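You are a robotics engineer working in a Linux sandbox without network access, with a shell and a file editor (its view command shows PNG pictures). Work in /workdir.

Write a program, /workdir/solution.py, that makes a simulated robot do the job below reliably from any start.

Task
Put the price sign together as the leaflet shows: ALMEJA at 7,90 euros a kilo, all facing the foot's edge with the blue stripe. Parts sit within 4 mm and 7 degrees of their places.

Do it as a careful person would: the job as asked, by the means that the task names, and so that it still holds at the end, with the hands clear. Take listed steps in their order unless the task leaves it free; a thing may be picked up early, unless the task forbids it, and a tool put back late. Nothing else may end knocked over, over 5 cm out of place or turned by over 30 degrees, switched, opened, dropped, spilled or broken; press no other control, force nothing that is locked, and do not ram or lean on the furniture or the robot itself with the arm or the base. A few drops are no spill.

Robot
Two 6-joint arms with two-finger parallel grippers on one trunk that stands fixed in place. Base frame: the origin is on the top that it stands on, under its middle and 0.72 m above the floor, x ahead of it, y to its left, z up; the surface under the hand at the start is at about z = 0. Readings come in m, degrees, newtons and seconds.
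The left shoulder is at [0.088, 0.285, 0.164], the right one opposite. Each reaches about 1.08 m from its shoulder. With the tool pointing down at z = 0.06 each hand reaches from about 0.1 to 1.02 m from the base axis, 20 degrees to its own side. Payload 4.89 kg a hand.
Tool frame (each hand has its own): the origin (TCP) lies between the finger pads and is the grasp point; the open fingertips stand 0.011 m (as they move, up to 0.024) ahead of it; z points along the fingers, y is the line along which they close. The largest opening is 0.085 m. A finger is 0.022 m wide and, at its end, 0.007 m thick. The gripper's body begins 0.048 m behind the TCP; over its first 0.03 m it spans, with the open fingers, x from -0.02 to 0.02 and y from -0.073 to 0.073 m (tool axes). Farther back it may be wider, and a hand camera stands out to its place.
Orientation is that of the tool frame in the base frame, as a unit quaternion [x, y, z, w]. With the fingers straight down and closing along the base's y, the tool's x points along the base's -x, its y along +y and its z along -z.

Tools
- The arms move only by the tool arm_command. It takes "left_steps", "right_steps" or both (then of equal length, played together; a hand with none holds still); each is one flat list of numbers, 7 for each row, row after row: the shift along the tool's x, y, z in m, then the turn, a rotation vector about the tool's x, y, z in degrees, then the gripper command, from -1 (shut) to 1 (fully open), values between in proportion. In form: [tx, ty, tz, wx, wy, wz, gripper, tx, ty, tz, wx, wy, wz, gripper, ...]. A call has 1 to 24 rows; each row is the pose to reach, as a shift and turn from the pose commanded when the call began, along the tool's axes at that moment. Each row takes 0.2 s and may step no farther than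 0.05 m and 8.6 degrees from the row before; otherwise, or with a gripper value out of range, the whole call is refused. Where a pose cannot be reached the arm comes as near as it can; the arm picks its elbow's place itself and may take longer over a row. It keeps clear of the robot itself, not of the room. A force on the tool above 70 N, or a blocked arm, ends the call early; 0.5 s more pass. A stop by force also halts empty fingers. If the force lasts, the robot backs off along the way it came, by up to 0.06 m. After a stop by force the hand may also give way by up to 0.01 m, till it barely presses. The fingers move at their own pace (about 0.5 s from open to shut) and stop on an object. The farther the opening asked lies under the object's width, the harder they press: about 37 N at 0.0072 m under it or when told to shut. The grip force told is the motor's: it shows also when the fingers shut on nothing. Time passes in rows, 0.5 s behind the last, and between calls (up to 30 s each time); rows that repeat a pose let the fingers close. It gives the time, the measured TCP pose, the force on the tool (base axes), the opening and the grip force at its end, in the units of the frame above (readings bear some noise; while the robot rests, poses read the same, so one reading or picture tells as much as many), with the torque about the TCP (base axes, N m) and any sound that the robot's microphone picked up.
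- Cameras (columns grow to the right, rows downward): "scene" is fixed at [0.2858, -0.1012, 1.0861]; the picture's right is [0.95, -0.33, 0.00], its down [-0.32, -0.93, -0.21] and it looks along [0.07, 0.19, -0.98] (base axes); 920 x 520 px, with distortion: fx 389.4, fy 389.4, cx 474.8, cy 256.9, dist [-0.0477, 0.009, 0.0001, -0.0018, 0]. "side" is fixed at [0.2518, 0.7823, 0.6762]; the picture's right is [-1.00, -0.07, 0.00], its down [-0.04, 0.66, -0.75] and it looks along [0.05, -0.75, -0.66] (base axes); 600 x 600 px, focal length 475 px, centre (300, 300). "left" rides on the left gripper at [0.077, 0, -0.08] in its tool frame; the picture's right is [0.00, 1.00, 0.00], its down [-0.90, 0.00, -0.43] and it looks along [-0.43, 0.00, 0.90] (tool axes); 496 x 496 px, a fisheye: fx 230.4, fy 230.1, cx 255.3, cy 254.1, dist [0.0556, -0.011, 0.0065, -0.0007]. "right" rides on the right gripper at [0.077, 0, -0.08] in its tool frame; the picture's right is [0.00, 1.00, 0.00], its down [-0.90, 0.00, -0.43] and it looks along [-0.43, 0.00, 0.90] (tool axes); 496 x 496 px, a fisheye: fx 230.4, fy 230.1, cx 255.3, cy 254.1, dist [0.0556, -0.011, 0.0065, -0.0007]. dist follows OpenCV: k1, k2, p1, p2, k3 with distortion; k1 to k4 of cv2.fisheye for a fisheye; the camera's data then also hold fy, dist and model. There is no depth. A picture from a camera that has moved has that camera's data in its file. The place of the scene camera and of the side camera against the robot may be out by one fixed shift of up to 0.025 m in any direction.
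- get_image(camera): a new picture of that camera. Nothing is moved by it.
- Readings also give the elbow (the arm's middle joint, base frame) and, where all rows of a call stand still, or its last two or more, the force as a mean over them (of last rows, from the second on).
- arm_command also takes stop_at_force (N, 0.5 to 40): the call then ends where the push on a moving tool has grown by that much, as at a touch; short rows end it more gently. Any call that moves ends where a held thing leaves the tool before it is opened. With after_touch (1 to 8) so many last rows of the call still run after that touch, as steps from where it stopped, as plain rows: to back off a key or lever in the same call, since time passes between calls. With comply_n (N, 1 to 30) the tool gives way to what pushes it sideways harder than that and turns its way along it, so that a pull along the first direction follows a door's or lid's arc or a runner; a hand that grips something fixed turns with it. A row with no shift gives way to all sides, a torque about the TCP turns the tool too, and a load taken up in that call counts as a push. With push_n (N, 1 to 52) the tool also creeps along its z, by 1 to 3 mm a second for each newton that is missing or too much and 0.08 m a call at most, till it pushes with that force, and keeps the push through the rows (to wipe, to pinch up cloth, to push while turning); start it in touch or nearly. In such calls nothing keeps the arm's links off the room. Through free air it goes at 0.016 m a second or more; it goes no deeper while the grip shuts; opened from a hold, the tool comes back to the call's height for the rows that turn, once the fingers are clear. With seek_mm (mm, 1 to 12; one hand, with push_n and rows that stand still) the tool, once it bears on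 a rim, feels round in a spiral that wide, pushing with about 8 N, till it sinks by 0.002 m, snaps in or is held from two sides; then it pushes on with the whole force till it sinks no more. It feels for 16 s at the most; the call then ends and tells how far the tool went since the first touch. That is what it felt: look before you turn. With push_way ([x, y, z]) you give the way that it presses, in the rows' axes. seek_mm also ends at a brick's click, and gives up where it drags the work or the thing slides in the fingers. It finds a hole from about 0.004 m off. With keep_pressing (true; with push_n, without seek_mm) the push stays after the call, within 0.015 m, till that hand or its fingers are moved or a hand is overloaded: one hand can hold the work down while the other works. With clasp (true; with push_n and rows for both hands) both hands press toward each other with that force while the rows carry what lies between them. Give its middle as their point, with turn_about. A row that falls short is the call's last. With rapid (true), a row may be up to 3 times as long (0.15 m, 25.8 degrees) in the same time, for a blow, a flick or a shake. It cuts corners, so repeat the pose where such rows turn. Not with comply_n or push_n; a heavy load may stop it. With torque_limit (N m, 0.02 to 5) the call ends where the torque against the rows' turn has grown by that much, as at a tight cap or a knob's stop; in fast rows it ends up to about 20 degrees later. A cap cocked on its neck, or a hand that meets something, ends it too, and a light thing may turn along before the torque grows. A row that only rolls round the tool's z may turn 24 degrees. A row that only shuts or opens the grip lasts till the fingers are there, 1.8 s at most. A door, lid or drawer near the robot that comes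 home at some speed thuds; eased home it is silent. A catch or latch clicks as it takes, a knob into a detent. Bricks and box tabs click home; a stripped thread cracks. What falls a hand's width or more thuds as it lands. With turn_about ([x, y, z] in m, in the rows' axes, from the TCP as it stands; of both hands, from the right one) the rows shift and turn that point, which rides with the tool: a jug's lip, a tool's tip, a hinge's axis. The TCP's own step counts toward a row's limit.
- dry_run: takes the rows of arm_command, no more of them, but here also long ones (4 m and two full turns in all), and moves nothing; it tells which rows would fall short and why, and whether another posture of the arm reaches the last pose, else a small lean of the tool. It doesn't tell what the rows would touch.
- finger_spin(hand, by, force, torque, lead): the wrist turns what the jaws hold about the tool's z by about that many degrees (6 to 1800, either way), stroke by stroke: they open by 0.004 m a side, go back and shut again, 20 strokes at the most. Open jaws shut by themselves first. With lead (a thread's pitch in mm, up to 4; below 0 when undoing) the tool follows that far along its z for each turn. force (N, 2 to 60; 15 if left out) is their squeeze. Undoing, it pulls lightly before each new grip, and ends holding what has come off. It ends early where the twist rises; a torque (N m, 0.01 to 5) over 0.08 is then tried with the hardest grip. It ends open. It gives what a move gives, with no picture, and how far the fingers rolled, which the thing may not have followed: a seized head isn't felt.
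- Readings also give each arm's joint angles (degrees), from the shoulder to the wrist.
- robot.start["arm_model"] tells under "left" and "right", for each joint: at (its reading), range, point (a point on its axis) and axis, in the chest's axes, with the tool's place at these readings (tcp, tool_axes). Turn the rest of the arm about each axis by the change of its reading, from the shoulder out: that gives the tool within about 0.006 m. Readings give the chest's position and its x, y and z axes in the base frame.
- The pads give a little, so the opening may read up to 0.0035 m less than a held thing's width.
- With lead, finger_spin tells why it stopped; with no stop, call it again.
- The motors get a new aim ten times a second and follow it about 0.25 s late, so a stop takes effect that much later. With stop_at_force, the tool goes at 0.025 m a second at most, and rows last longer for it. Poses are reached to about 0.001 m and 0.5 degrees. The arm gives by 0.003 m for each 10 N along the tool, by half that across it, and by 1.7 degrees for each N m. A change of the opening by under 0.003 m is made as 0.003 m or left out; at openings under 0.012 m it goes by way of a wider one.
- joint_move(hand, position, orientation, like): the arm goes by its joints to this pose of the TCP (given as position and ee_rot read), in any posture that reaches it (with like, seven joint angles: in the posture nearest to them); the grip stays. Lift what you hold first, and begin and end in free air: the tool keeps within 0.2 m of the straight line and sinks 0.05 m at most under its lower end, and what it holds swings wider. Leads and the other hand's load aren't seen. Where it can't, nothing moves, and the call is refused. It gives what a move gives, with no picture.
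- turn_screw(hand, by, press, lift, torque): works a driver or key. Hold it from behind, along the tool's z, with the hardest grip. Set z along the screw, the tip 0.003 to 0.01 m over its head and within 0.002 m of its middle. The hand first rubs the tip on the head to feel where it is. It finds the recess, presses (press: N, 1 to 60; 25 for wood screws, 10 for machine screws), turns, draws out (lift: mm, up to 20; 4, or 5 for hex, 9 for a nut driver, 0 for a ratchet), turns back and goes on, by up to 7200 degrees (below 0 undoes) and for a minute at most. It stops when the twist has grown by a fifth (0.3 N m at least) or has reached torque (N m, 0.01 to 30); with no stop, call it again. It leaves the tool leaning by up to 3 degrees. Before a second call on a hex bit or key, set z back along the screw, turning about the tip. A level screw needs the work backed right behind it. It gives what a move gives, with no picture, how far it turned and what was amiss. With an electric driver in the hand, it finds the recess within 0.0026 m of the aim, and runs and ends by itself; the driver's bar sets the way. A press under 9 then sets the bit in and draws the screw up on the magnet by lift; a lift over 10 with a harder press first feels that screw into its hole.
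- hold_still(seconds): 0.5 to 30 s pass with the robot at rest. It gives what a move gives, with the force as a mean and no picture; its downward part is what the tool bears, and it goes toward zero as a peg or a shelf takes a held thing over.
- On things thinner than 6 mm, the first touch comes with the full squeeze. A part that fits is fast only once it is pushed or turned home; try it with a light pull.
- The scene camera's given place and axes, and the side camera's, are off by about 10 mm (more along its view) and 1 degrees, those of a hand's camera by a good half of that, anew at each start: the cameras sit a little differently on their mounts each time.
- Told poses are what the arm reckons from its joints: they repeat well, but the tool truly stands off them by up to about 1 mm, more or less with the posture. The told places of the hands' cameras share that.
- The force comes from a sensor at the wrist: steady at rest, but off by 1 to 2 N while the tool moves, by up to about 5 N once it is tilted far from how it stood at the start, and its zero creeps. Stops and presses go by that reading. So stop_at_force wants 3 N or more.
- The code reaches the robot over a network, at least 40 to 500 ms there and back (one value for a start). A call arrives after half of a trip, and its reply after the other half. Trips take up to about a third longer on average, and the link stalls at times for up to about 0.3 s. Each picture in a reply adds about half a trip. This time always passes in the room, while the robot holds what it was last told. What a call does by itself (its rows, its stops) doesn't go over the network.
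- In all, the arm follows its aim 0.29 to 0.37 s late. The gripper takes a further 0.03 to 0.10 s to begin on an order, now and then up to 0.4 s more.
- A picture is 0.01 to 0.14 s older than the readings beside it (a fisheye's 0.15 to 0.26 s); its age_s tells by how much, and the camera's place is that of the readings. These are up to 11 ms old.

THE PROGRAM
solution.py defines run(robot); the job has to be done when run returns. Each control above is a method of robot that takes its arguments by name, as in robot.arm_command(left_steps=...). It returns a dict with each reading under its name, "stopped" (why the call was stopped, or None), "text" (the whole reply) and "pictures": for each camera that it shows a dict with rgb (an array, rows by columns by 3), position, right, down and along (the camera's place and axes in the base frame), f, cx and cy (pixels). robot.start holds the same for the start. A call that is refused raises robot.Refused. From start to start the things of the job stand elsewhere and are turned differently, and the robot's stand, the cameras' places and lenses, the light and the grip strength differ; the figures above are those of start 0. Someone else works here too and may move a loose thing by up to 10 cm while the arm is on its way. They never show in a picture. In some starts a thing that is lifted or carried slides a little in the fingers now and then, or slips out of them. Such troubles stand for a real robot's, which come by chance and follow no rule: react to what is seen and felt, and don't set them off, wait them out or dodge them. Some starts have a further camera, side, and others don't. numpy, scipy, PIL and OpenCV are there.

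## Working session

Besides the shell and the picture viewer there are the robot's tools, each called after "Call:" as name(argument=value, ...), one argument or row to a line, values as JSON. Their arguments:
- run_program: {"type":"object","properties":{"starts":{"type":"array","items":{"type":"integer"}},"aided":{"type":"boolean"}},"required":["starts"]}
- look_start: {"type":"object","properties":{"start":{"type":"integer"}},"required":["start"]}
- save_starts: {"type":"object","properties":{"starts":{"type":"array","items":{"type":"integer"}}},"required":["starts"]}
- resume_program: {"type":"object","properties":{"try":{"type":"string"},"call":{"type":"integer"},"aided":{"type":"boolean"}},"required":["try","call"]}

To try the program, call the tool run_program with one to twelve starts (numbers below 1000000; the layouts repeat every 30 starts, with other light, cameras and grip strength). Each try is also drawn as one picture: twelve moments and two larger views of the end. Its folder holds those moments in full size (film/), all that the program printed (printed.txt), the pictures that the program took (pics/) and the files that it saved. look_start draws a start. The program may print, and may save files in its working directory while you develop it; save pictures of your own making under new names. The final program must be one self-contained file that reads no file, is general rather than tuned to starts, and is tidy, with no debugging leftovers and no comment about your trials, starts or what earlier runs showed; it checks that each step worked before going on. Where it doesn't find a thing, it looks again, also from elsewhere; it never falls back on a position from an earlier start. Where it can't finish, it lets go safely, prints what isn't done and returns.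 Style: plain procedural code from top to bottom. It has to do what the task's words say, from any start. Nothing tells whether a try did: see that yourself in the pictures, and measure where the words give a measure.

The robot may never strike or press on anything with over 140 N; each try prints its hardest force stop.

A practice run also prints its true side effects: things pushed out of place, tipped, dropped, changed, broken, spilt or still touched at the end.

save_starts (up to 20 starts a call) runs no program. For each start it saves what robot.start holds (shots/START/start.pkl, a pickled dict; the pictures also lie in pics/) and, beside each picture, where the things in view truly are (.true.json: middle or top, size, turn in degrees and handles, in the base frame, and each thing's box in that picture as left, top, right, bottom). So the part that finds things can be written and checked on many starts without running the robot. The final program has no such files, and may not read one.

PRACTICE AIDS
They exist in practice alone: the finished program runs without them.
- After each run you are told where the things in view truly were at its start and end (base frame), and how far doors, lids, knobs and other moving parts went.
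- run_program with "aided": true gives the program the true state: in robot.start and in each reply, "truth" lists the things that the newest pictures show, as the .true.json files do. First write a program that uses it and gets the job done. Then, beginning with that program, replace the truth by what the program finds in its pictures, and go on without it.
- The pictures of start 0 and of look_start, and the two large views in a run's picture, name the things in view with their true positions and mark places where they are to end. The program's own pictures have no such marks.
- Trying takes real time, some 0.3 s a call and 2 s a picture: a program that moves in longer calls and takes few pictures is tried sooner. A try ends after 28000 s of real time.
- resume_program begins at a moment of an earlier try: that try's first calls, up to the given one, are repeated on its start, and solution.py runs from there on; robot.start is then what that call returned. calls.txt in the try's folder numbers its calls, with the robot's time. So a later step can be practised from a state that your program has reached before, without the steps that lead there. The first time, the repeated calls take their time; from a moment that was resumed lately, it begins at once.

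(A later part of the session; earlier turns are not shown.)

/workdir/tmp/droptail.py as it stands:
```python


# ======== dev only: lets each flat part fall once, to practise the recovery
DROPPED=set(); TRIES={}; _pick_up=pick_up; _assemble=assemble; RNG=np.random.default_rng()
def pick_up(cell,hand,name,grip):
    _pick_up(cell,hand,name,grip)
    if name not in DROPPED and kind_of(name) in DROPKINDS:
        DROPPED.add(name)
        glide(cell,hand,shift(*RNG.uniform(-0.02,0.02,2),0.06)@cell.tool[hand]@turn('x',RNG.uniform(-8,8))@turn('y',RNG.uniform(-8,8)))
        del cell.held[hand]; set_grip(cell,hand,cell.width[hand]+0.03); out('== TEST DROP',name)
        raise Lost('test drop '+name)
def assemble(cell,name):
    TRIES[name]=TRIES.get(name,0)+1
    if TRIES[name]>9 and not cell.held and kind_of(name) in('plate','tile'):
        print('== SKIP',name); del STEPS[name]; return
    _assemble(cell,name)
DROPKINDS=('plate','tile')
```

```bash
cd /workdir && cat dev.py && cat s42.py && cat src/a_shapes.py
```

```text
import glob,pickle,numpy as np,cv2,sys,time,copy,os
from sheet import sheet
exec(compile(''.join(open(f).read() for f in sorted(glob.glob('/workdir/src/*.py'))),'sol','exec'),globals())
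def reply_of(v):
    r={}
    for h in HANDS:
        r[h+'_position']=v['tool'][h][:3,3]; r[h+'_ee_rot']=Rotation.from_matrix(v['tool'][h][:3,:3]).as_quat()
        r[h+'_joint angles']=np.insert(np.degrees(v['joints'][h]),2,0); r[h+'_gripper_width']=v['width'][h]
    r['pictures']={v['hand']:v['cam']}; return r
def load_views(V):
    rb=SimpleNamespace(start=reply_of(V[0])); cell=new_cell(rb); views=[]
    for v in V:
        rb.get_image=lambda camera: reply_of(v); take_readings(cell,reply_of(v))
        views.append(look(cell,v['hand']))
    return cell,views
def load_survey(s):
    V=pickle.load(open(f'/workdir/runs/007_start{s}/survey.pkl','rb')); cell,views=load_views(V)
    return cell,views,{t['name']:t for v in V for t in v['truth']}
def overlay(cell,view,things,names=None,scale=1,box=None,gamma=0.8):
    im=cv2.resize((255*(view.lens['rgb']/255.)**gamma).astype(np.uint8),None,fx=scale,fy=scale,interpolation=cv2.INTER_CUBIC)
    for n in names or things:
        P,_,_,o=visible_edges(cell,view,n,things)
        uv=project(view.lens,apply(inv(camera_of(cell,view))@things[n],P))
        for u,k in zip((uv+0.5)*scale-0.5,o): cv2.circle(im,(int(u[0]*16),int(u[1]*16)),10,(0,255,0) if k else (255,0,255),-1,cv2.LINE_AA,4)
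    return im if box is None else im[int(box[1]*scale):int(box[3]*scale),int(box[0]*scale):int(box[2]*scale)]
def crop(cell,view,things,name,size=300,r=None,draw=True):
    c=project(view.lens,apply(inv(camera_of(cell,view))@things[name],middle_of(name)))
    d=norm(apply(things[name],middle_of(name))-camera_of(cell,view)[:3,3]); r=r or max(20,0.65*norm(extent_of(name))/d*230)
    sc=size/(2*r); im=overlay(cell,view,things if draw else {},scale=sc)
    return cv2.getRectSubPix(im,(size,size),tuple(float(x) for x in c*sc))
def classes(view):
    pal=dict(table=(160,110,60),grey=(200,200,200),black=(0,120,0),blue=(0,0,255),red=(255,0,0),yellow=(255,255,0))
    return np.clip(sum(view.colours[k][...,None]*np.array(c) for k,c in pal.items()),0,255).astype(np.uint8)
def load_log(run):
    d=glob.glob(f'/workdir/runs/{run}*')[0] if not os.path.isdir(f'/workdir/runs/{run}') else f'/workdir/runs/{run}'
    L=pickle.load(open(d+'/log.pkl','rb')); return SimpleNamespace(all=L,views=[x for t,x in L if t=='view'],fits=[x for t,x in L if t=='fit'],calls=[x for t,x in L if t=='call'],faces=[x[0] for t,x in L if t=='faces'],dir=d)
def gained(im,h):
    g=float(os.environ.get('GAIN_'+h,1))
    return im if g==1 else np.clip(im*g+np.random.default_rng(0).normal(0,2*(g<1),im.shape),0,255).astype(np.uint8)
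def log_views(L,ns):
    V=[]
    for n in ns:
        v=dict(L.views[n]); v['cam']=dict(v['cam'],rgb=gained(cv2.imdecode(v['png'],1),v['hand'])); V.append(v)
    return load_views(V)
def log_fit(L,k,after=True):
    f=L.fits[k]; cell,views=log_views(L,f['views']); cell.mount=dict(f['mount' if after else 'mount0']); cell.things=dict(f['after' if after else 'before']); cell.held=dict(f['held'])
    for h in cell.held: cell.held_width[h]=cell.width[h]
    for v,s in zip(views,f['slack' if after else 'slack0']): v.slack=s
    return cell,views,f
def show_fits(L,ks,name=None,size=400,cols=4,r=None,draw=True):
    ims=[];lab=[]
    for k in ks:
        cell,views,f=log_fit(L,k); n=name or list(f['leeways'])[-1]
        for v,i in zip(views,f['views']): ims.append(crop(cell,v,cell.things,n,size,r,draw)); lab.append(f'f{k} v{i} {v.hand[0]}')
    sheet(ims,cols,'/workdir/tmp/s.png',1,lab)
def list_fits(L):
    for k,f in enumerate(L.fits): print(k,'#',f['call'],f['views'],list(f['leeways'])[-1],len(f['leeways']))
def edge_report(items,name,minn=25):
    """items: list of (cell,view,things)"""
    G={}
    for cell,v,things in items:
        e=visible_edges(cell,v,name,things)
        if len(e[0])<6: continue
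        f,s,bt,_=edge_evidence(cell,v,name,things[name],e,1.2)
        for p,a,fi,si,j in zip(e[0],e[1],f,s,bt[:,:3]):
            ax=int(np.argmax(a)); k=tuple(['xyz'[ax]]+[round(p[i]*1000,1) for i in range(3) if i!=ax])
            G.setdefault(k,[]).append((fi,si,np.delete(j,ax)))
    for k in sorted(G):
        F,S,J=map(np.array,zip(*G[k])); d=np.zeros(2)
        if len(F)<minn: continue
        for b in (1.2,1,0.8,0.6,0.5,0.5):
            c=S*np.exp(-0.5*((F-(J@d)[:,None])/b)**2); w=1/(c.sum(1)+0.08)
            A=J.T@(J*(w*c.sum(1))[:,None])+np.eye(2)*1e6; d=np.linalg.solve(A,J.T@(w*(c*F).sum(1)))
        sd=np.sqrt(np.diag(np.linalg.inv(A)))*1000
        if sd.max()<0.35: print('  ',k[0],k[1:],'->',np.round(np.array(k[1:])+d*1000,1),'sd',sd.round(2),len(F))
TN={'foot':'sign foot','stem':'sign stem','holder':'tile holder','ALMEJA plate':'clam name plate','yellow plate':'mussel name plate','7 tile':'seven tile','9 tile':'nine tile','0 tile':'zero tile','kg tile':'kilo tile','2 tile':'two tile','4 tile':'four tile','tile block':'tile block','plate block':'plate block'}
def truth_at(L,n,back=6):
    d={}
    for c in L.calls:
        if c['truth'] and n-back<=c['n']<=n: d.update({t['name']:t for t in c['truth']})
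    return d
def notes_of(L,tag): return [x for t,x in L.all if t=='note' and x[1]==tag]
def fit_before(L,n): return max([0]+[k for k,f in enumerate(L.fits) if f["call"]<=n])
def view_calls(L):
    out=[];n=0
    for t,x in L.all:
        if t=='call': n=x['n']
        if t=='view': out.append(n)
    return out
def state_at(L,n,count=8):
    """cell as it was at call n, with the next `count` views as its overview"""
    vc=view_calls(L); ns=[i for i,c in enumerate(vc) if c>n][:count]
    cell,views=log_views(L,ns); f=L.fits[fit_before(L,n)]
    cell.mount=dict(f['mount']); cell.things=dict(f['after']); cell.overview=views; return cell
# re-run survey + planning on the hard landings
from s38 import *
from s32 import d
import dev
N=[]
def nt(tag,*a):
    if tag=='locate' and a[0]==name and a[2]: N.append('%.2f'%a[1])
dev.note=nt; dev.look_over_table=lambda cell:None
ALL=CASES+[('013_start6',153,'ALMEJA plate'),('007_11',0,'ALMEJA plate'),('016_start17',438,'ALMEJA plate'),('016_start16',220,'7 tile'),('016_start17',122,'stem')]
def case(run,n,nm):
    global name; name=nm; N.clear()
    if run[:3]=='007':
        cell,views,tr=load_survey(int(run[4:])); cell.overview=views; survey(cell)
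        for k in ('stem','holder'): cell.things[k]=place_of(cell,k)
        cell.seated|={'stem','holder'}; return cell,tr
    L=load_log(run); cell=state_at(L,n); tr={}; cell.calibrated=True
    for c in L.calls:
        if c['truth'] and n<c['n']<n+25: tr.update({t['name']:t for t in c['truth']})
    cell.seated|={k for k in STEPS if k in cell.things and k!=name and STEPS[k][0] in cell.things and cell.things[k][2,3]>0.005 and apart(cell.things[k],place_of(cell,k))[0]<0.006}|{'stem','holder'}
    if name!='foot': cell.things.pop(name,None)
    survey(cell)
    if name not in cell.things: search(cell,name)
    return cell,tr
if __name__=='__main__':
  for i in map(int,sys.argv[1:]):
    run,n,nm=ALL[i]; t0=time.time(); cell,tr=case(run,n,nm); t=tr[TN[nm]]
    if nm not in cell.things: print(i,run,nm,'NOT FOUND',N); continue
    print(i,run,nm,N,'err',((centre_of(cell,nm)-t['centre'])*1000).round(),'%.0fs'%(time.time()-t0),end=' ')
    pickle.dump((cell.things,cell.seated),open(f'tmp/case{i}.pkl','wb'))
    if nm!='foot':
        t0=time.time(); p=plan_carry(cell,nm,[place_of(cell,nm)])
        if p: print('plan',p.hand,d(p.grip),'=>',d(p.second_grip),end=' ')
        else:
            p=plan_drag(cell,nm); print('drag',p and (p[0],d(p[1]),p[2].round(3)),end=' ')
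            if p:
                cell.things[nm]=pose(p[2])@cell.things[nm]; p=plan_carry(cell,nm,[place_of(cell,nm)]); print('then',p and (p.hand,d(p.grip)),end=' ')
    print('%.0fs'%(time.time()-t0),flush=True)
"""Puts the price sign together: stem into the foot, holder onto the stem, the ALMEJA plate into
the holder's slot, and the tiles 7, 9, 0 and euro/kg into its pockets.

Every thing is modelled as a set of boxes, and is found by fitting the edges of that model to the
pictures of the two hand cameras. A part is picked with a grip that also suits its place, or else
handed over in the air. The free hand watches each insertion. A pose is a 4 x 4 matrix.
"""
import contextlib
import functools
import itertools
from types import SimpleNamespace

import cv2
import numpy as np
from scipy.linalg import block_diag, eigh
from scipy.spatial.transform import Rotation

HANDS = ("left", "right")
OTHER = {"left": "right", "right": "left"}
UP = np.array([0.0, 0.0, 1.0])
inv = np.linalg.inv
norm = np.linalg.norm


# ---------------------------------------------------------------- poses

def pose(position=(0, 0, 0), axes=np.eye(3)):
    T = np.eye(4)
    T[:3, :3], T[:3, 3] = axes, position
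    return T


def shift(x=0.0, y=0.0, z=0.0):
    return pose((x, y, z))


def turn(axis, degrees):
    return pose(axes=Rotation.from_euler(axis, degrees, degrees=True).as_matrix())


def from_twist(twist):
    """The pose for a shift (m) and a rotation vector (rad)."""
    return pose(twist[:3], Rotation.from_rotvec(twist[3:]).as_matrix())


def to_twist(T):
    return np.r_[T[:3, 3], Rotation.from_matrix(T[:3, :3]).as_rotvec()]


def apply(T, points):
    return points @ T[:3, :3].T + T[:3, 3]


def apart(A, B):
    """How far two poses differ, in m and in degrees."""
    twist = to_twist(inv(A) @ B)
    return norm(twist[:3]), np.degrees(norm(twist[3:]))


def close_to(A, B, distance, degrees):
    return bool(np.all(np.less(apart(A, B), (distance, degrees))))


def unit(v):
    return v / np.maximum(norm(v, axis=-1, keepdims=True), 1e-12)


def squared_to(T, direction, pivot):
    """A pose, turned about the pivot so that the nearest of its axes lies along this direction."""
    cosines = direction @ T[:3, :3]
    k = np.abs(cosines).argmax()
    turning = Rotation.align_vectors([direction], [np.sign(cosines[k]) * T[:3, k]])[0].as_matrix()
    return pose(pivot, turning) @ pose(-pivot) @ T


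def grid(*axes):
    return np.array(list(itertools.product(*axes)), float)


# ---------------------------------------------------------------- the things
# A thing's frame: the origin under its middle, x along it, z up, its front toward -y.

def box(length, depth, z0, z1, x=0.0, y=0.0):
    """A box given in mm, as its lowest and its highest corner in m."""
    return np.array([[x - length / 2, y - depth / 2, z0], [x + length / 2, y + depth / 2, z1]]) / 1000


def sleeve(length, depth, wall, z0, z1, x=0.0, y=0.0):
    """The four walls round a hole of this length and depth."""
    return ([box(length + 2 * wall, wall, z0, z1, x, y + s * (depth + wall) / 2) for s in (-1, 1)]
            + [box(wall, depth, z0, z1, x + s * (length + wall) / 2, y) for s in (-1, 1)])


POCKETS_X = (-67.5, -22.5, 22.5, 67.5)
TILE_SLEEVES = grid((-37, 37), (-85, 0, 85))
PLATE_SLEEVES = grid((0,), (10, 95))
STRIPE = box(160, 14, 12.4, 12.5, y=-46.5)
STRIPE_LINE = grid(np.linspace(-0.07, 0.07, 15), [-0.0465], [0.0125])

# The shapes as they look.
SHAPES = {
    "foot": [box(169.6, 114.4, 0, 11.8)] + sleeve(27, 15, 2.7, 11.8, 40.3, y=7.3),
    "stem": [box(24, 12, 0, 105)],
    "holder": ([box(182, 48, 24, 29.6), box(174.6, 12.8, 29.6, 73.6, y=16.7)]
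               + sleeve(27.2, 15, 2.6, 0, 24, y=7.3) + sleeve(153.4, 9.2, 1.6, 29.6, 41.4, y=-17)
               + [wall for x in POCKETS_X for wall in sleeve(33.6, 9.4, 1.7, 73.6, 86, x, 16.7)]),
    "plate": [box(170, 6, 11.5, 46), box(150, 6, 0, 11.5)],
    "tile": [box(41, 6, 13, 65), box(30, 6, 0, 13)],
    "tile block": ([box(140, 220, 0, 12)]
                   + [wall for x, y in TILE_SLEEVES for wall in sleeve(33.6, 9.4, 1.7, 12, 22, x, y)]),
    "plate block": ([box(200, 250, 0, 10), box(21, 10, 10, 40, y=-85)]
                    + [wall for x, y in PLATE_SLEEVES for wall in sleeve(153.4, 8.4, 1.6, 10, 20, x, y)]),
    "leaflet": [box(420, 2, 0, 297)],
}

# The shapes to keep clear of, with their holes filled.
BULKS = dict(SHAPES, **{
    "foot": [box(170, 115, 0, 12), box(32.4, 20.4, 12, 40.3, y=7.3)],
    "holder": SHAPES["holder"][:2] + [box(32.4, 20.2, 0, 24, y=7.3), box(156.6, 12.4, 29.6, 41.4, y=-17),
                                      box(172, 12.8, 73.6, 86, y=16.7)],
    "tile block": [box(140, 220, 0, 12)] + [box(37, 13, 12, 22, x, y) for x, y in TILE_SLEEVES],
    "plate block": SHAPES["plate block"][:2] + [box(157, 12, 10, 20, x, y) for x, y in PLATE_SLEEVES],
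    "leaflet": [box(430, 170, -10, 305, y=80)],
})

# The steps of the leaflet: the part, what takes it, its pose there, and how deep it goes in (m).
STEPS = {
    "stem": ("foot", shift(0, 0.0073, 0.012), 0.028),
    "holder": ("stem", shift(0, -0.0073, 0.081), 0.024),
    "ALMEJA plate": ("holder", shift(0, -0.017, 0.030), 0.012),
    **{f"{glyph} tile": ("holder", shift(x / 1000, 0.0167, 0.074), 0.012)
       for glyph, x in zip(("7", "9", "0", "kg"), POCKETS_X)},
}


def kind_of(name):
    return name if name in SHAPES else name.split()[-1]


BOUNDS = {kind: (np.min(boxes, axis=(0, 1)), np.max(boxes, axis=(0, 1))) for kind, boxes in SHAPES.items()}


def middle_of(name):
    return sum(BOUNDS[kind_of(name)]) / 2


def extent_of(name):
    low, high = BOUNDS[kind_of(name)]
    return high - low


def about_middle(name, T):
    """A move that is given about a thing's middle, in the thing's frame."""
    return pose(middle_of(name)) @ T @ pose(-middle_of(name))


def box_distance(boxes, points):
    """The signed distance of each point from the nearest box."""
    best = np.full(points.shape[:-1], np.inf)
    for low, high in boxes:
        out = np.abs(points - (low + high) / 2) - (high - low) / 2
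        x, y, z = out[..., 0], out[..., 1], out[..., 2]
        outside = np.sqrt(np.maximum(x, 0) ** 2 + np.maximum(y, 0) ** 2 + np.maximum(z, 0) ** 2)
        best = np.minimum(best, outside + np.minimum(np.maximum(np.maximum(x, y), z), 0))
    return best
```

```bash
cd /workdir && cat src/d_see.py
```

```text
# ---------------------------------------------------------------- seeing

def ramp(x, zero, one):
    return np.clip((x - zero) / (one - zero), 0, 1)


TABLE_POINTS = grid(np.arange(0.1, 0.6, 0.01), np.arange(-0.45, 0.45, 0.01), [0])
TABLE_TINT = np.array([0.43, 0.03, 150])


def colour_maps(cell, view):
    """How well each pixel matches each colour, from 0 to 1; white goes on growing with the brightness.
    The table, as the warmest of the plain surfaces, gives the white balance and the exposure."""
    smooth = cv2.GaussianBlur(view.lens["rgb"].astype(np.float32), (0, 0), 0.6)
    r, g, b = np.log(smooth + 8).transpose(2, 0, 1)
    warm, purple, bright = tints = np.array([r - b, r + b - 2 * g, smooth.max(2)])
    points = TABLE_POINTS[in_sight(view.told, TABLE_POINTS, view.robot, cell.things)]
    table = sample(np.dstack(tints), project(view.lens, apply(inv(view.told), points))) if len(points) else np.zeros((0, 3))
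    table = table[(np.abs(table[:, 1]) < 0.25) & (table[:, 2] > 50)]
    if len(table) > 100:
        cell.table_tint[view.hand] = np.median(table[np.abs(table[:, 0] - np.percentile(table[:, 0], 75)) < 0.1], axis=0)
    tint = cell.table_tint.get(view.hand, TABLE_TINT).tolist()
    unclipped = ramp(smooth.min(2), 235, 200)
    warm, purple = warm + (TABLE_TINT[0] - tint[0]) * unclipped, purple + TABLE_TINT[1] - tint[1]
    bright = bright * TABLE_TINT[2] / tint[2]
    plain = ramp(np.abs(purple), 0.3, 0.18)
    grey = plain * ramp(np.abs(warm), 0.34, 0.2) * ramp(bright, 50, 80)
    return {"table": plain * ramp(warm, 0.2, 0.34) * ramp(bright, 40, 60),
            "grey": grey,
            "white": grey * (bright / 140) ** 3,
            "black": ramp(bright, 170, 95) * ramp(np.abs(warm), 0.4, 0.22),
            "blue": ramp(purple, 0.12, 0.4) * ramp(warm, -0.15, -0.4),
            "red": ramp(purple, 0.25, 0.55) * ramp(warm, 0.3, 0.6),
            "yellow": ramp(purple, -0.12, -0.3) * ramp(warm, 0.1, 0.3)}


def colour_of(name):
    special = {"holder": "blue", "kg tile": "red", "yellow plate": "yellow", "ALMEJA plate": "white"}
    return special.get(name, "black" if kind_of(name) == "tile" else "grey")


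def look(cell, hand, at_held=True):
    """Takes a picture with this hand's camera. Its slack is how far the arm stood off its told pose,
    and its glare is where it is too bright to show anything. Held parts that are not looked at count as part of the robot."""
    picture = cell.robot.get_image(camera=hand)["pictures"][hand]
    axes = Rotation.from_matrix(np.c_[picture["right"], picture["down"], picture["along"]]).as_matrix()
    robot = [body_balls(h, cell.joints[h], gripper_balls(cell.width[h]) if at_held else hand_balls(cell, h)) for h in HANDS]
    image = cv2.GaussianBlur(np.sqrt(255 * picture["rgb"].astype(np.float32)), (0, 0), 0.5)
    view = SimpleNamespace(
        hand=hand, lens=picture, told=pose(picture["position"], axes), slack=np.eye(4),
        image=image, glare=cv2.erode((image.min(2) > 249).astype(np.float32), np.ones((3, 3))),
        robot=np.vstack([*robot, *BASE_BALLS.values(), MAST_BALLS]))
    view.colours = {colour: match.astype(np.float32) for colour, match in colour_maps(cell, view).items()}
    return view


def camera_of(cell, view):
    return view.told @ cell.mount[view.hand] @ view.slack


def project(lens, points):
    """The pixels of points given in the frame of a fisheye camera."""
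    radius = np.maximum(np.hypot(points[..., 0], points[..., 1]), 1e-9)
    angle = np.arctan2(radius, points[..., 2])
    scale = angle * np.polyval([*lens["dist"][::-1], 1], angle ** 2) / radius
    return points[..., :2] * scale[..., None] * [lens["f"], lens["fy"]] + [lens["cx"], lens["cy"]]


def sample(image, pixels):
    """The image's values at these pixels (..., 2)."""
    flat = pixels.reshape(-1, 2).astype(np.float32)
    rows = np.resize(flat, (len(flat) // 1024 + 1, 1024, 2))
    values = cv2.remap(image, rows, None, cv2.INTER_LINEAR).reshape(-1, *image.shape[2:])
    return values[:len(flat)].reshape(pixels.shape[:-1] + image.shape[2:])


def sample_at(cell, view, image, points):
    """The values of one of a view's images where it shows these points."""
    return sample(image, project(view.lens, apply(inv(camera_of(cell, view)), points)))


def rays_hit(boxes, origin, targets, beyond=False):
    """Which rays from the origin meet one of the boxes before their targets, or also beyond them."""
    way = (targets - origin).astype(np.float32)
    way[np.abs(way) < 1e-9] = 1e-9
    corners = (np.array(boxes) + [[2e-5], [-2e-5]] - origin).astype(np.float32)
    enter, leave = 0, np.inf if beyond else 1 - 3e-4 / norm(way, axis=1)[:, None]
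    for axis in range(3):
        a, b = corners[:, 0, axis] / way[:, axis, None], corners[:, 1, axis] / way[:, axis, None]
        enter, leave = np.maximum(enter, np.minimum(a, b)), np.minimum(leave, np.maximum(a, b))
    return (enter < leave).any(1)


def in_sight(camera, points, robot, things):
    """Which points lie within a camera's picture and behind neither these robot balls nor these things."""
    eye = camera[:3, 3]
    rays, distances = unit(points - eye), norm(points - eye, axis=1)
    seen = rays @ camera[:3, 2] > np.cos(0.94)
    ranges = norm(robot[:, :3] - eye, axis=1)
    sines = (robot[:, 3] + 0.0015) / ranges
    directions = unit(robot[:, :3] - eye)
    near = (sines < 1) & (directions @ camera[:3, 2] > -0.3)
    behind = ((rays[seen] @ directions[near].T > np.sqrt(1 - sines[near] ** 2))
              & (distances[seen, None] > (ranges - robot[:, 3])[near]))
    seen[seen] = ~behind.any(1)
    for name, T in things.items():
        to_middle, size = apply(T, middle_of(name)) - eye, norm(extent_of(name)) / 2
        along = np.clip(rays @ to_middle, 0, distances)
        close = seen & (norm(rays * along[:, None] - to_middle, axis=1) < size)
        if close.any():
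            seen[close] = ~rays_hit(SHAPES[kind_of(name)], apply(inv(T), eye), apply(inv(T), points[close]))
    return seen


def edge_points(boxes, painted=()):
    """Points along the creases of a shape and round its painted patches, with their edges' directions."""
    rows = []
    for index, (low, high) in enumerate([*boxes, *painted]):
        for axis in np.nonzero(high - low > 0.0025)[0]:
            count = int(np.ceil((high - low)[axis] / 0.002))
            along, u, v = np.roll(np.eye(3), -axis, axis=0)
            for a, b in grid((0, 1), (0, 1)):
                points = low + (high - low) * (a * u + b * v + np.outer((np.arange(count) + 0.5) / count, along))
                filled = sum(box_distance(boxes, points + 1e-5 * (i * u + j * v)) < 0 for i, j in grid((-1, 1), (-1, 1)))
                keep = filled % 2 == 1 if index < len(boxes) else filled == 0
                rows += [[*point, *along] for point in points[keep]]
    return np.array(rows)


EDGES = {kind: edge_points(boxes, [STRIPE] if kind == "foot" else []) for kind, boxes in SHAPES.items()}


def visible_edges(cell, view, name, things):
    """The edge points of a thing that a view shows, the way across each, and whether it is on the outline.
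    On the outline, the way across leads out of the thing."""
    camera, T, boxes = camera_of(cell, view), things[name], SHAPES[kind_of(name)]
    eye = apply(inv(T), camera[:3, 3])
    pixel = norm(eye - middle_of(name)) / view.lens["f"]
    edges = EDGES[kind_of(name)][::max(1, int(4 * pixel / 0.002), len(EDGES[kind_of(name)]) // 700)]
    edges = edges[in_sight(camera, apply(T, edges[:, :3]), view.robot, things)]
    points, across = edges[:, :3], unit(np.cross(edges[:, 3:], edges[:, :3] - eye))
    ahead, back = (rays_hit(boxes, eye, points + side * 1.5 * pixel * across, beyond=True) for side in (1, -1))
    return points, edges[:, 3:], across * np.where(ahead, -1, 1)[:, None], ahead != back


def edge_evidence(cell, view, name, T, edges, blur):
    """Searches the picture across each edge point. Returns the offsets (pixels) and the strengths of the
    edges found there, and how each point's offset changes with twists of the thing and of the camera."""
    points, along, across, outline = edges
    to_camera = inv(camera_of(cell, view)) @ T
    R, local = to_camera[:3, :3], apply(to_camera, points)
    pixels = project(view.lens, local)
    slopes = np.stack([project(view.lens, local + 1e-6 * step) - pixels for step in np.eye(3)], axis=2) * 1e6
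    tangent = unit(np.einsum("nij,nj->ni", slopes, along @ R.T))
    normal = tangent[:, ::-1] * [-1, 1]
    normal *= np.sign(np.einsum("ni,nij,nj->n", normal, slopes, across @ R.T))[:, None]
    pull = np.einsum("ni,nij->nj", normal, slopes)
    by_thing = np.c_[pull @ R, np.cross(points - middle_of(name), pull @ R)]
    by_camera = -np.c_[pull, np.cross(local, pull)]

    step = max(0.5, blur / 6)
    offsets = step * np.arange(-np.ceil(2.5 * blur / step) - 4, np.ceil(2.5 * blur / step) + 5)
    lines = pixels[:, None] + offsets[:, None] * normal[:, None]
    profile = sum(sample(view.image, lines + side * tangent[:, None]) for side in (-1.2, 0, 1.2)) / 3
    contrast = norm(profile[:, 4:-2] - profile[:, 2:-4], axis=2)
    before, here, after = contrast[:, :-2], contrast[:, 1:-1], contrast[:, 2:]
    found = offsets[4:-4] + step / 2 * (before - after) / np.minimum(before - 2 * here + after, -1e-6)
    strength = ((here >= before) & (here > after)) * ramp(here, 2.5, 16)
    own = sample(view.colours[colour_of(name)], lines)
    colour_step = outline[:, None] * ramp(own[:, :-8] + own[:, 1:-7] - own[:, 7:-1] - own[:, 8:], 0, 2)
    strength *= np.maximum(colour_step, min(0.5, 0.4 / blur ** 2))
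    return np.where(strength > 0, found, 0), strength, by_thing, by_camera


def leeway(shift_mm, tilt_degrees, height_mm=None, yaw_degrees=None):
    """How far off a pose may be: level shift, tilt, height and yaw (standard deviations)."""
    height_mm = shift_mm if height_mm is None else height_mm
    yaw_degrees = tilt_degrees if yaw_degrees is None else yaw_degrees
    return np.r_[np.array([shift_mm, shift_mm, height_mm]) / 1000, np.radians([tilt_degrees, tilt_degrees, yaw_degrees])]


def fit(cell, views, things, leeways, blurs, slack=None, mounts=None):
    """Moves the things named in leeways till their edges match the views, searching from the first blur
    (pixels) down to the last. Given a leeway, the views' slacks and the cameras' mounts are fitted too.
    The leeway of a held part is in the axes of its tool."""
    holding = {name: cell.tool[hand][:3, :3] for hand, (name, _) in cell.held.items()}
    blocks = {name: k for k, name in enumerate([*leeways, *HANDS, *range(len(views))])}
    information = np.zeros((len(blocks), 6, 6))
    for name, k in blocks.items():
        spread = leeways.get(name, mounts if name in HANDS else slack)
        axes = np.kron(np.eye(2), holding.get(name, np.eye(3)).T @ things[name][:3, :3]) if name in leeways else np.eye(6)
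        information[k] = axes.T @ np.diag(np.full(6, 1e16) if spread is None else spread ** -2.0) @ axes
    prior = block_diag(*information)
    total = np.zeros((len(blocks), 6))
    if slack is not None:
        total[len(blocks) - len(views):] = [to_twist(view.slack) for view in views]

    for blur in blurs:
        terms = []
        for (index, view), name in itertools.product(enumerate(views), leeways):
            edges = visible_edges(cell, view, name, things)
            if len(edges[0]) > 5:
                found, strength, by_thing, by_camera = edge_evidence(cell, view, name, things[name], edges, blur)
                columns = (6 * np.array([blocks[name], blocks[view.hand], blocks[index]])[:, None] + np.arange(6)).ravel()
                terms.append((found, strength, np.c_[by_thing, by_camera, by_camera], columns))
        change = np.zeros(total.size)
        for _ in range(5):
            matrix, vector = prior.copy(), -prior @ total.ravel()
            for found, strength, slopes, columns in terms:
                chances = strength * np.exp(-0.5 * ((found - (slopes @ change[columns])[:, None]) / blur) ** 2)
                weights = 0.25 / blur ** 2 / (chances.sum(1) + 0.08)
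                matrix[np.ix_(columns, columns)] += slopes.T @ (slopes * (weights * chances.sum(1))[:, None])
                vector[columns] += slopes.T @ (weights * (chances * found).sum(1))
            change = np.linalg.solve(matrix, vector)
        total += change.reshape(-1, 6)
        for name, twist in zip(blocks, change.reshape(-1, 6)):
            if name in leeways:
                things[name] = things[name] @ about_middle(name, from_twist(twist))
            elif name in HANDS:
                cell.mount[name] = cell.mount[name] @ from_twist(twist)
            else:
                views[name].slack = views[name].slack @ from_twist(twist)
```

```bash
cd /workdir && ls runs | tail -14; grep -v "^.*locate" runs/027_start107/notes.txt | tail -45 | cut -c1-200; cat runs/027_start107/printed.txt | tail -20; ls runs/027_start107
```

```text
026_start83
026_start85
027_start100
027_start104
027_start106
027_start107
027_start112
027_start117
027_start119
027_start91
027_start93
027_start95
027_start97
027_start99
#161 high 7 tile [-2.1, -2.2, 75.6, 1.5, -0.0, 0.0] 7 tile:0.41/0.41 holder:0.55/0.52 ~tile block:0.62/0.49 ~holder:0.54/0.50 ~plate block:0.66/0.47 ~foot:0.59/0.58
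#170 held 7 tile [-0.1, 0.2, -1.9, -0.0, -0.1, -0.0]
#170 low 7 tile [0.7, -0.3, 18.0, 0.5, -1.0, 0.2] 7 tile:0.45/0.44 holder:0.54/0.52
#172 aim 0 0 -0.0004172
#176 done 7 tile [1.1, -0.3, -0.5, -0.7, -0.2, -1.6] holder:0.54/0.51 7 tile:0.49/0.50
#181 print unread 0 tile 31.75 unread 0 tile:0.61/0.62
#181 figure 9 0.9173 0 0.7869
#181 plan 9 tile left w6 at[ 0  0 44] lean0 -> w6 at[ 0  0 44] lean1
#187 closed 9 tile 0.001422 0.006 0.006 9 tile:0.52/0.42 ~tile block:0.58/0.49 ~foot:0.53/0.44
#194 held 9 tile [1.1, -1.1, 2.0, 0.0, -2.7, -0.0]
#194 high 9 tile [0.2, -1.1, 73.1, 0.6, -2.5, -0.3] 9 tile:0.43/0.42 holder:0.53/0.49 ~tile block:0.61/0.53 ~holder:0.53/0.49 ~plate block:0.65/0.47 ~foot:0.63/0.60
#201 held 9 tile [-1.9, -0.4, -1.6, -0.0, 1.1, 0.0]
#201 low 9 tile [-0.5, 0.7, 17.2, -0.1, -0.2, 0.7] 9 tile:0.39/0.37 holder:0.55/0.55
#203 aim 0 0 0.0001379
#207 done 9 tile [-0.6, 1.0, -0.0, 1.2, -0.3, -0.2] holder:0.56/0.51 9 tile:0.48/0.44
#207 plan 0 tile left w6 at[ 0  0 44] lean14 -> w6 at[ 0  0 44] lean16
#214 closed 0 tile 0.0005251 0.006 0.006 0 tile:0.51/0.50 ~tile block:0.62/0.53
#219 STOP stopped in row 15 (left hand): the held thing left the tool; the comma
#219 SOUND heard: thud
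#219 TROUBLE
Trying again: the 0 tile slipped out of the left hand.
#259 TROUBLE foot:0.54 leaflet:0.63 ALMEJA plate:0.65
Trying again: the 0 tile is not to be seen.
#296 TROUBLE foot:0.53 leaflet:0.58 ALMEJA plate:0.72 settle:0.20/0.35/13 wayup:0.00/0.00 0 tile:0.00/0.00
Trying again: the 0 tile is not where it should be.
#332 TROUBLE foot:0.51 leaflet:0.62 ALMEJA plate:0.65
Trying again: the 0 tile is not to be seen.
#367 TROUBLE foot:0.55 leaflet:0.71 ALMEJA plate:0.64
Trying again: the 0 tile is not to be seen.
#405 TROUBLE foot:0.52 leaflet:0.56 ALMEJA plate:0.65
Trying again: the 0 tile is not to be seen.
#442 TROUBLE foot:0.56 leaflet:0.58 ALMEJA plate:0.66
Trying again: the 0 tile is not to be seen.
#482 TROUBLE foot:0.55 leaflet:0.56 ALMEJA plate:0.60
Trying again: the 0 tile is not to be seen.
#518 TROUBLE foot:0.58 leaflet:0.57 ALMEJA plate:0.67
Trying again: the 0 tile is not to be seen.
#558 TROUBLE foot:0.52 leaflet:0.57 ALMEJA plate:0.71
Trying again: the 0 tile is not to be seen.
#596 TROUBLE foot:0.56 leaflet:0.60 ALMEJA plate:0.62
Trying again: the 0 tile is not to be seen.
#631 TROUBLE foot:0.54 leaflet:0.75 ALMEJA plate:0.67
Trying again: the 0 tile is not to be seen.
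Not done: 0 tile, kg tile.
cpu 597 pics 214 calls 633
the 0 tile slipped out of the left hand.
the 0 tile is not to be seen.
the 0 tile is not where it should be.
the 0 tile is not to be seen.
the 0 tile is not to be seen.
the 0 tile is not to be seen.
the 0 tile is not to be seen.
the 0 tile is not to be seen.
the 0 tile is not to be seen.
the 0 tile is not to be seen.
the 0 tile is not to be seen.
the 0 tile is not to be seen.
Not done: 0 tile, kg tile.
cpu 597 pics 214 calls 633
calls.txt
film
film.png
log.pkl
notes.txt
pics
printed.txt
solution.py
```

```bash
cd /workdir && cat s38.py | head -30; cat buildd.sh; ls tmp/*.py; grep -l "slipped out" runs/*/printed.txt | wc -l; grep -H "tile slipped out" runs/*/notes.txt | cut -d: -f1 | uniq -c | awk '{printf "%s:%s ", $2, $1}' | sed 's#runs/##g; s#/notes.txt##g'
```

```text
from s37 import *
CASES=[('014_start9',470,'9 tile'),('014_start12',199,'7 tile'),('014_start12',373,'0 tile'),('014_start14',128,'ALMEJA plate'),('014_start14',435,'9 tile'),('014_start9',138,'ALMEJA plate'),('014_start14',395,'foot'),('014_start9',561,'0 tile')]
if __name__=='__main__':
  ims=[];lab=[]
  for run,n,name in CASES:
    L=load_log(run); cell=state_at(L,n); tr={}
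    for c in L.calls:
        if c['truth'] and n<c['n']<n+25: tr.update({t['name']:t for t in c['truth']})
    t=tr[TN[name]]; p=np.array(t['centre']); print(run,n,name,t['centre'],t['yaw'],t['tilt'],cell.things.get('foot')[:2,3].round(3))
    def q(v):
        l=apply(inv(camera_of(cell,v)),p); return norm(l)+(0 if in_sight(camera_of(cell,v),p[None]+[0,0,0.01],v.robot,{k:T for k,T in cell.things.items() if k in('holder','leaflet')})[0] else 9)
    v=min(cell.overview,key=q); l=apply(inv(camera_of(cell,v)),p); c=project(v.lens,l); r=0.13/norm(l)*230; sc=300/(2*r)
    im=overlay(cell,v,{},scale=sc); ims.append(cv2.getRectSubPix(im,(300,300),tuple(float(x) for x in c*sc))); lab.append(f'{run[9:]} #{n} {name[:6]}')
  sheet(ims,4,'tmp/s.png',1,lab)
cd /workdir; cat src/*.py tmp/devtail.py tmp/droptail.py > solution.py; python -c "import solution"
tmp/collect.py
tmp/devtail.py
tmp/dragtest.py
tmp/droptail.py
tmp/gaintail.py
27
012_start2:1 013_start3:1 014_start9:3 018_start22:1 019_start19:1 020_start25:2 021_start19:1 022_start37:2 023_start39:1 023_start55:2 024_start55:2 026_start62:1 026_start72:2 027_start104:1 027_start107:1 027_start91:2 
```

```bash
cd /workdir && cat src/g_plan.py; cat tmp/droptail.py 2>/dev/null
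```

```text
# ---------------------------------------------------------------- planning grips

# Where a part may be pinched (mm): the axis along which the fingers close, its width there, and places for the fingertips.
PINCHES = {
    "stem": [(0, 24, grid([0], (-4, -1.5, 1.5, 4), (52.5,))), (0, 24, grid([0], (-3, 3), (18, 32, 73, 87))),
             (1, 12, grid([0], [0], (20, 42, 63, 85)))],
    "holder": [(1, 13, grid((-68, -22, 0, 22, 68), [16.7], (60, 70))), (2, 17.6, grid((-60, -30, 0, 30, 60), (-13, -7), [32.8])),
               (2, 62, grid((-68, -32, 32, 68), [13], [55])), (0, 32.4, grid([0], (2, 8), [12]))],
    "plate": [(1, 6, grid((-65, -35, 0, 35, 65), [0], (25, 33))), (2, 46, grid((-68, -40, 0, 40, 68), (-1.2, 1.2), [23]))],
    "tile": [(1, 6, grid([0], [0], (18, 44, 52))), (0, 41, grid([0], (-1.2, 1.2), (22, 38, 54))),
             (2, 65, grid((-9, 0, 9), (-1.2, 1.2), [32.5]))],
}
# How much wider than the part the fingers open, and by how many degrees they stand askew to it.
# The others are for a thin part that has fallen aslant, or close to something.
EASY_STYLE = 0.012, 0
TIGHT_STYLES = [(0.007, skew) for skew in (0, -7, 7, -15, 15, -25, 25)]
STAND_OFF = 0.045       # how far from its grip the hand starts the approach
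HANDOVER_COST = 2.0
RISE = 0.07             # how far a part is lifted straight up, and lowered straight down


def grips_by(kind, axis, span, places, play, skew):
    """The sound grips of one pinch: the tool's pose in the part's frame, the widths, and a cost for a weak hold."""
    sine, cosine = np.sin(np.radians(abs(skew))), np.cos(np.radians(skew))
    width = span * cosine + extent_of(kind).min() * sine
    pads = grid(np.arange(-0.01, 0.011, 0.002), (0.0015 - width / 2, width / 2 - 0.0015), fingertip(width) - np.arange(0.003, 0.036, 0.002))
    approach = np.array([moved(shift(z=-back), gripper_balls(width + play)) for back in (0, 0.015, 0.03)])
    across = pose(axes=np.roll(np.eye(3), axis - 1, axis=0))
    askew = turn("x", skew) @ shift(z=span / 2 * sine - fingertip(width))
    for place, angle, flip in itertools.product(places, range(0, 360, 15), (0, 180)):
        G = pose(place) @ across @ turn("y", angle) @ turn("z", flip) @ askew
        if (play, skew) == EASY_STYLE or G[1, 2] * np.sign(place[1]) > 0.6:
            touching = box_distance(BULKS[kind], apply(G, pads)) < 0.0001
            area = 4 * min(touching[pads[:, 1] < 0].sum(), touching[pads[:, 1] > 0].sum())
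            if area >= 36 and (box_distance(BULKS[kind], apply(G, approach[..., :3])) - approach[..., 3]).min() > 0.001:
                lever = norm(apply(G, pads[touching]).mean(0) - middle_of(kind))
                cost = (50 + 2500 * lever) / area + 0.3 * (play < 0.01) + 4 * sine
                yield SimpleNamespace(pose=G, width=width, opening=width + play, cost=cost)


def grips_on(kind, styles):
    return [grip for (axis, span, places), style in itertools.product(PINCHES[kind], styles)
            for grip in grips_by(kind, axis, span / 1000, places / 1000, *style)]


GRIPS = {kind: grips_on(kind, [EASY_STYLE]) for kind in PINCHES}
TIGHT_GRIPS = {kind: grips_on(kind, TIGHT_STYLES) for kind in ("stem", "plate", "tile")}


def presses_on(kind):
    """Ways to set the shut fingertips on a face of a flat part, given like grips."""
    extent, pads = extent_of(kind), gripper_balls(0)[:PAD_BALLS]
    for along, face, azimuth, lean, roll in grid((0, -0.3, 0.3), (-90, 90), range(0, 360, 45), (0, 25, 45), range(0, 360, 90)):
        leaning = turn("z", azimuth) @ turn("x", lean) @ turn("z", roll)
        tips = moved(leaning, pads)
        touch = tips[tips[:, 2] > tips[:, 2].max() - 0.001].mean(0)
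        spot = pose(middle_of(kind) + along * extent * (extent == extent.max())) @ turn("x", face) @ shift(z=-extent[1] / 2)
        if lean > 0 or azimuth < 90:
            yield SimpleNamespace(pose=spot @ pose(-touch[:3] - touch[3] * UP) @ leaning, width=0, opening=0, cost=2 * abs(along))


def lean_cost(tool):
    return 0.4 * np.arccos(np.clip(-tool[2, 2], -1, 1)) ** 2


def usable_grips(grips, T, things, wanted=None):
    """Those pairs of a hand and an index into grips that are free for a part at this pose: to come, to shut,
    to go and to lift it. Maps each such pair to a cost. Only the wanted pairs are tried, if any are named."""
    usable, trunk = {}, np.vstack([MAST_BALLS, *BASE_BALLS.values()])
    parked = {hand: arm_balls(OTHER[hand], PARKS[-1])[:UPPER_ARM_END] for hand in HANDS}
    for index, grip in enumerate(grips):
        tool = T @ grip.pose
        way = [tool @ shift(z=-back) for back in (0, 0.012, 0.026, STAND_OFF)] + [shift(z=up) @ tool for up in (0.025, RISE)]
        reach = {hand: [joints_for(hand, way[k]) for k in (0, 3, 5)]
                 for hand in HANDS if (wanted is None or (hand, index) in wanted) and tool[2, 2] < 0.1}
        reach = {hand: joints for hand, joints in reach.items() if all(q is not None for q in joints)}
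        if reach:
            wide = gripper_balls(grip.opening)
            balls = np.array([moved(step, wide) for step in way] + [moved(tool, gripper_balls(grip.width))])
            gaps = np.minimum(thing_gaps(things, balls), ball_gaps(balls, trunk) - 0.015)
            room = min(gaps[:-1, :PAD_BALLS].min(), gaps[:, PAD_BALLS:].min() - 0.0005, gaps[-1].min() + 0.002 * (grip.width > 0.02))
            for hand, joints in reach.items() if room > 0.0012 else ():
                arm_room = min(arm_gaps(hand, joints, wide[-BODY_BALLS:], things, parked[hand]).min(), ball_gaps(balls, parked[hand]).min())
                if arm_room > 0.008:
                    usable[hand, index] = grip.cost + lean_cost(tool) + strain(joints[0]) + 0.0015 / room + 0.008 / arm_room
    return usable


def hands_clear(first, second, margin=0.009):
    """Whether two hands with these grips on one part can each come and go."""
    for still, moving in ((first, second), (second, first)):
        way = np.array([moved(moving.pose @ shift(z=-back), gripper_balls(moving.opening)) for back in (0, 0.02, STAND_OFF)])
        if ball_gaps(way, moved(still.pose, gripper_balls(still.width))).min() < margin:
            return False
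    return True


def meeting_pose(grips, things):
    """A pose in the air at which both hands can hold a part with these grips, or None."""
    left, right = (grips[hand].pose for hand in HANDS)
    across = unit(apply(left, np.array([0, 0, -0.2])) - apply(right, np.array([0, 0, -0.2])))
    level = pose(axes=Rotation.align_vectors([[0, 1, 0]], [across])[0].as_matrix()) @ pose(-(left + right)[:3, 3] / 2)
    poses = [shift(x, 0, z) @ turn("z", yaw) @ turn("x", bank) @ turn("y", roll) @ level
             for x, z, yaw, bank, roll in grid((0.3, 0.38), (0.3, 0.36), (0, -30, 30), (0, -25, 25), range(0, 360, 30))]
    for T in sorted(poses, key=lambda T: lean_cost(T @ left) + lean_cost(T @ right))[:200]:
        joints = {hand: [joints_for(hand, T @ grips[hand].pose @ shift(z=-back)) for back in (0, STAND_OFF)] for hand in HANDS}
        if all(q is not None for hand in HANDS for q in joints[hand]):
            bodies = {hand: gripper_balls(grips[hand].width)[-BODY_BALLS:] for hand in HANDS}
            if all(arm_gaps(hand, joints[hand], bodies[hand], things,
                            body_balls(OTHER[hand], joints[OTHER[hand]][0], bodies[OTHER[hand]])).min() > 0.025 for hand in HANDS):
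                return T
    return None


def present_grip(cell, hand):
    width = cell.held_width[hand]
    return SimpleNamespace(pose=inv(cell.held[hand][1]), width=width, opening=width + EASY_STYLE[0], cost=0)


def plan_carry(cell, name, goals, handover=True):
    """How to get a part to one of these poses: the hand and the grip to take it with, which goal, and
    if that grip does not suit the goal, the other hand's grip and where the hands meet."""
    things, grips = without(resting(cell), name), list(GRIPS[kind_of(name)])
    holders = [hand for hand, (held, _) in cell.held.items() if held == name]
    if holders:
        grips.append(present_grip(cell, holders[0]))
        starts = {(holders[0], len(grips) - 1): 0}
    else:
        grips += TIGHT_GRIPS.get(kind_of(name), [])
        starts = usable_grips(grips, cell.things[name], things)
    starts = {key: cost + 0.3 * cell.failures * cell.random.random() for key, cost in starts.items()}

    direct = [(starts[key] + cost, key, goal) for goal, T in enumerate(goals)
              for key, cost in usable_grips(grips, T, things, starts).items()]
    best, plan = np.inf, None
    if direct:
        best, (hand, index), goal = min(direct)
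        plan = SimpleNamespace(hand=hand, grip=grips[index], goal=goal, second_grip=None)
    if starts and handover and best > min(starts.values()) + HANDOVER_COST:
        ends = [(key, cost, goal) for goal, T in enumerate(goals) for key, cost in usable_grips(GRIPS[kind_of(name)], T, things).items()]
        pairs = sorted((cost + end_cost + HANDOVER_COST, key, end_key, goal) for key, cost in starts.items()
                       for end_key, end_cost, goal in ends if key[0] != end_key[0])
        clear = (pair for pair in pairs if pair[0] < best and hands_clear(grips[pair[1][1]], grips[pair[2][1]]))
        for _, (hand, index), (taker, second), goal in itertools.islice(clear, 40):
            meeting = meeting_pose({hand: grips[index], taker: grips[second]}, things)
            if meeting is not None:
                return SimpleNamespace(hand=hand, grip=grips[index], goal=goal, second_grip=grips[second], meeting=meeting)
    return plan


def plan_drag(cell, name):
    """A hand, a press and a level shift that take a flat part to where there is more room round it, or None."""
    T, things, kind = cell.things[name], without(cell.things, name), kind_of(name)
    presses = list(presses_on(kind))
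    starts = usable_grips(presses, T, things)
    balls = moved(T, part_balls(name))
    sunk = min(thing_gaps(things, balls).min(), 0)
    heading = np.degrees(np.arctan2(T[1, 0], T[0, 0]))
    shifts = [length * turn("z", heading + angle)[:3, 0] for length, angle in grid((0.02, 0.04, 0.06, 0.09, 0.12), range(0, 360, 15))]
    shifts = [way for way in shifts if over_table(balls[:, :3] + way)
              and thing_gaps(things, balls + np.linspace(0, [*way, 0], 13)[:, None]).min() > sunk - 0.0015]
    over_ends = np.c_[apply(T, middle_of(name) + np.outer((-1, 1), extent_of(name) * [0.35, 0, 0])) + 0.09 * UP, [0.085] * 2]
    trunk = np.vstack([MAST_BALLS, *BASE_BALLS.values()])

    def room(way):
        """For a hand above either end of the part, and for the fingers round it."""
        hands, fingers = over_ends + [*way, 0], balls + [*way[:2], 0.008, 0.008]
        return (np.minimum(thing_gaps(things, hands), ball_gaps(hands, trunk) - 0.08).max()
                + 2 * thing_gaps(things, fingers).mean() - 0.3 * norm(way) + 0.003 * cell.failures * cell.random.random())

    plans = []
    for way in sorted(shifts, key=room, reverse=True):
        free = dict(starts)
        for fraction in (1, 0.5, 0.25, 0.75):
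            free = {key: free[key] + cost for key, cost in usable_grips(presses, pose(fraction * way) @ T, things, free).items()}
        if free:
            hand, index = min(free, key=free.get)
            grips_there = len(usable_grips(GRIPS[kind], pose(way) @ T, things))
            plans.append((grips_there, hand, presses[index], way))
            if grips_there > 11 or len(plans) > 30:
                break
    return max(plans, key=lambda plan: plan[0])[1:] if plans else None


# ======== dev only: lets each flat part fall once, to practise the recovery
DROPPED=set(); TRIES={}; _pick_up=pick_up; _assemble=assemble; RNG=np.random.default_rng()
def pick_up(cell,hand,name,grip):
    _pick_up(cell,hand,name,grip)
    if name not in DROPPED and kind_of(name) in DROPKINDS:
        DROPPED.add(name)
        glide(cell,hand,shift(*RNG.uniform(-0.02,0.02,2),0.06)@cell.tool[hand]@turn('x',RNG.uniform(-8,8))@turn('y',RNG.uniform(-8,8)))
        del cell.held[hand]; set_grip(cell,hand,cell.width[hand]+0.03); out('== TEST DROP',name)
        raise Lost('test drop '+name)
def assemble(cell,name):
    TRIES[name]=TRIES.get(name,0)+1
    if TRIES[name]>9 and not cell.held and kind_of(name) in('plate','tile'):
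        print('== SKIP',name); del STEPS[name]; return
    _assemble(cell,name)
DROPKINDS=('plate','tile')
```

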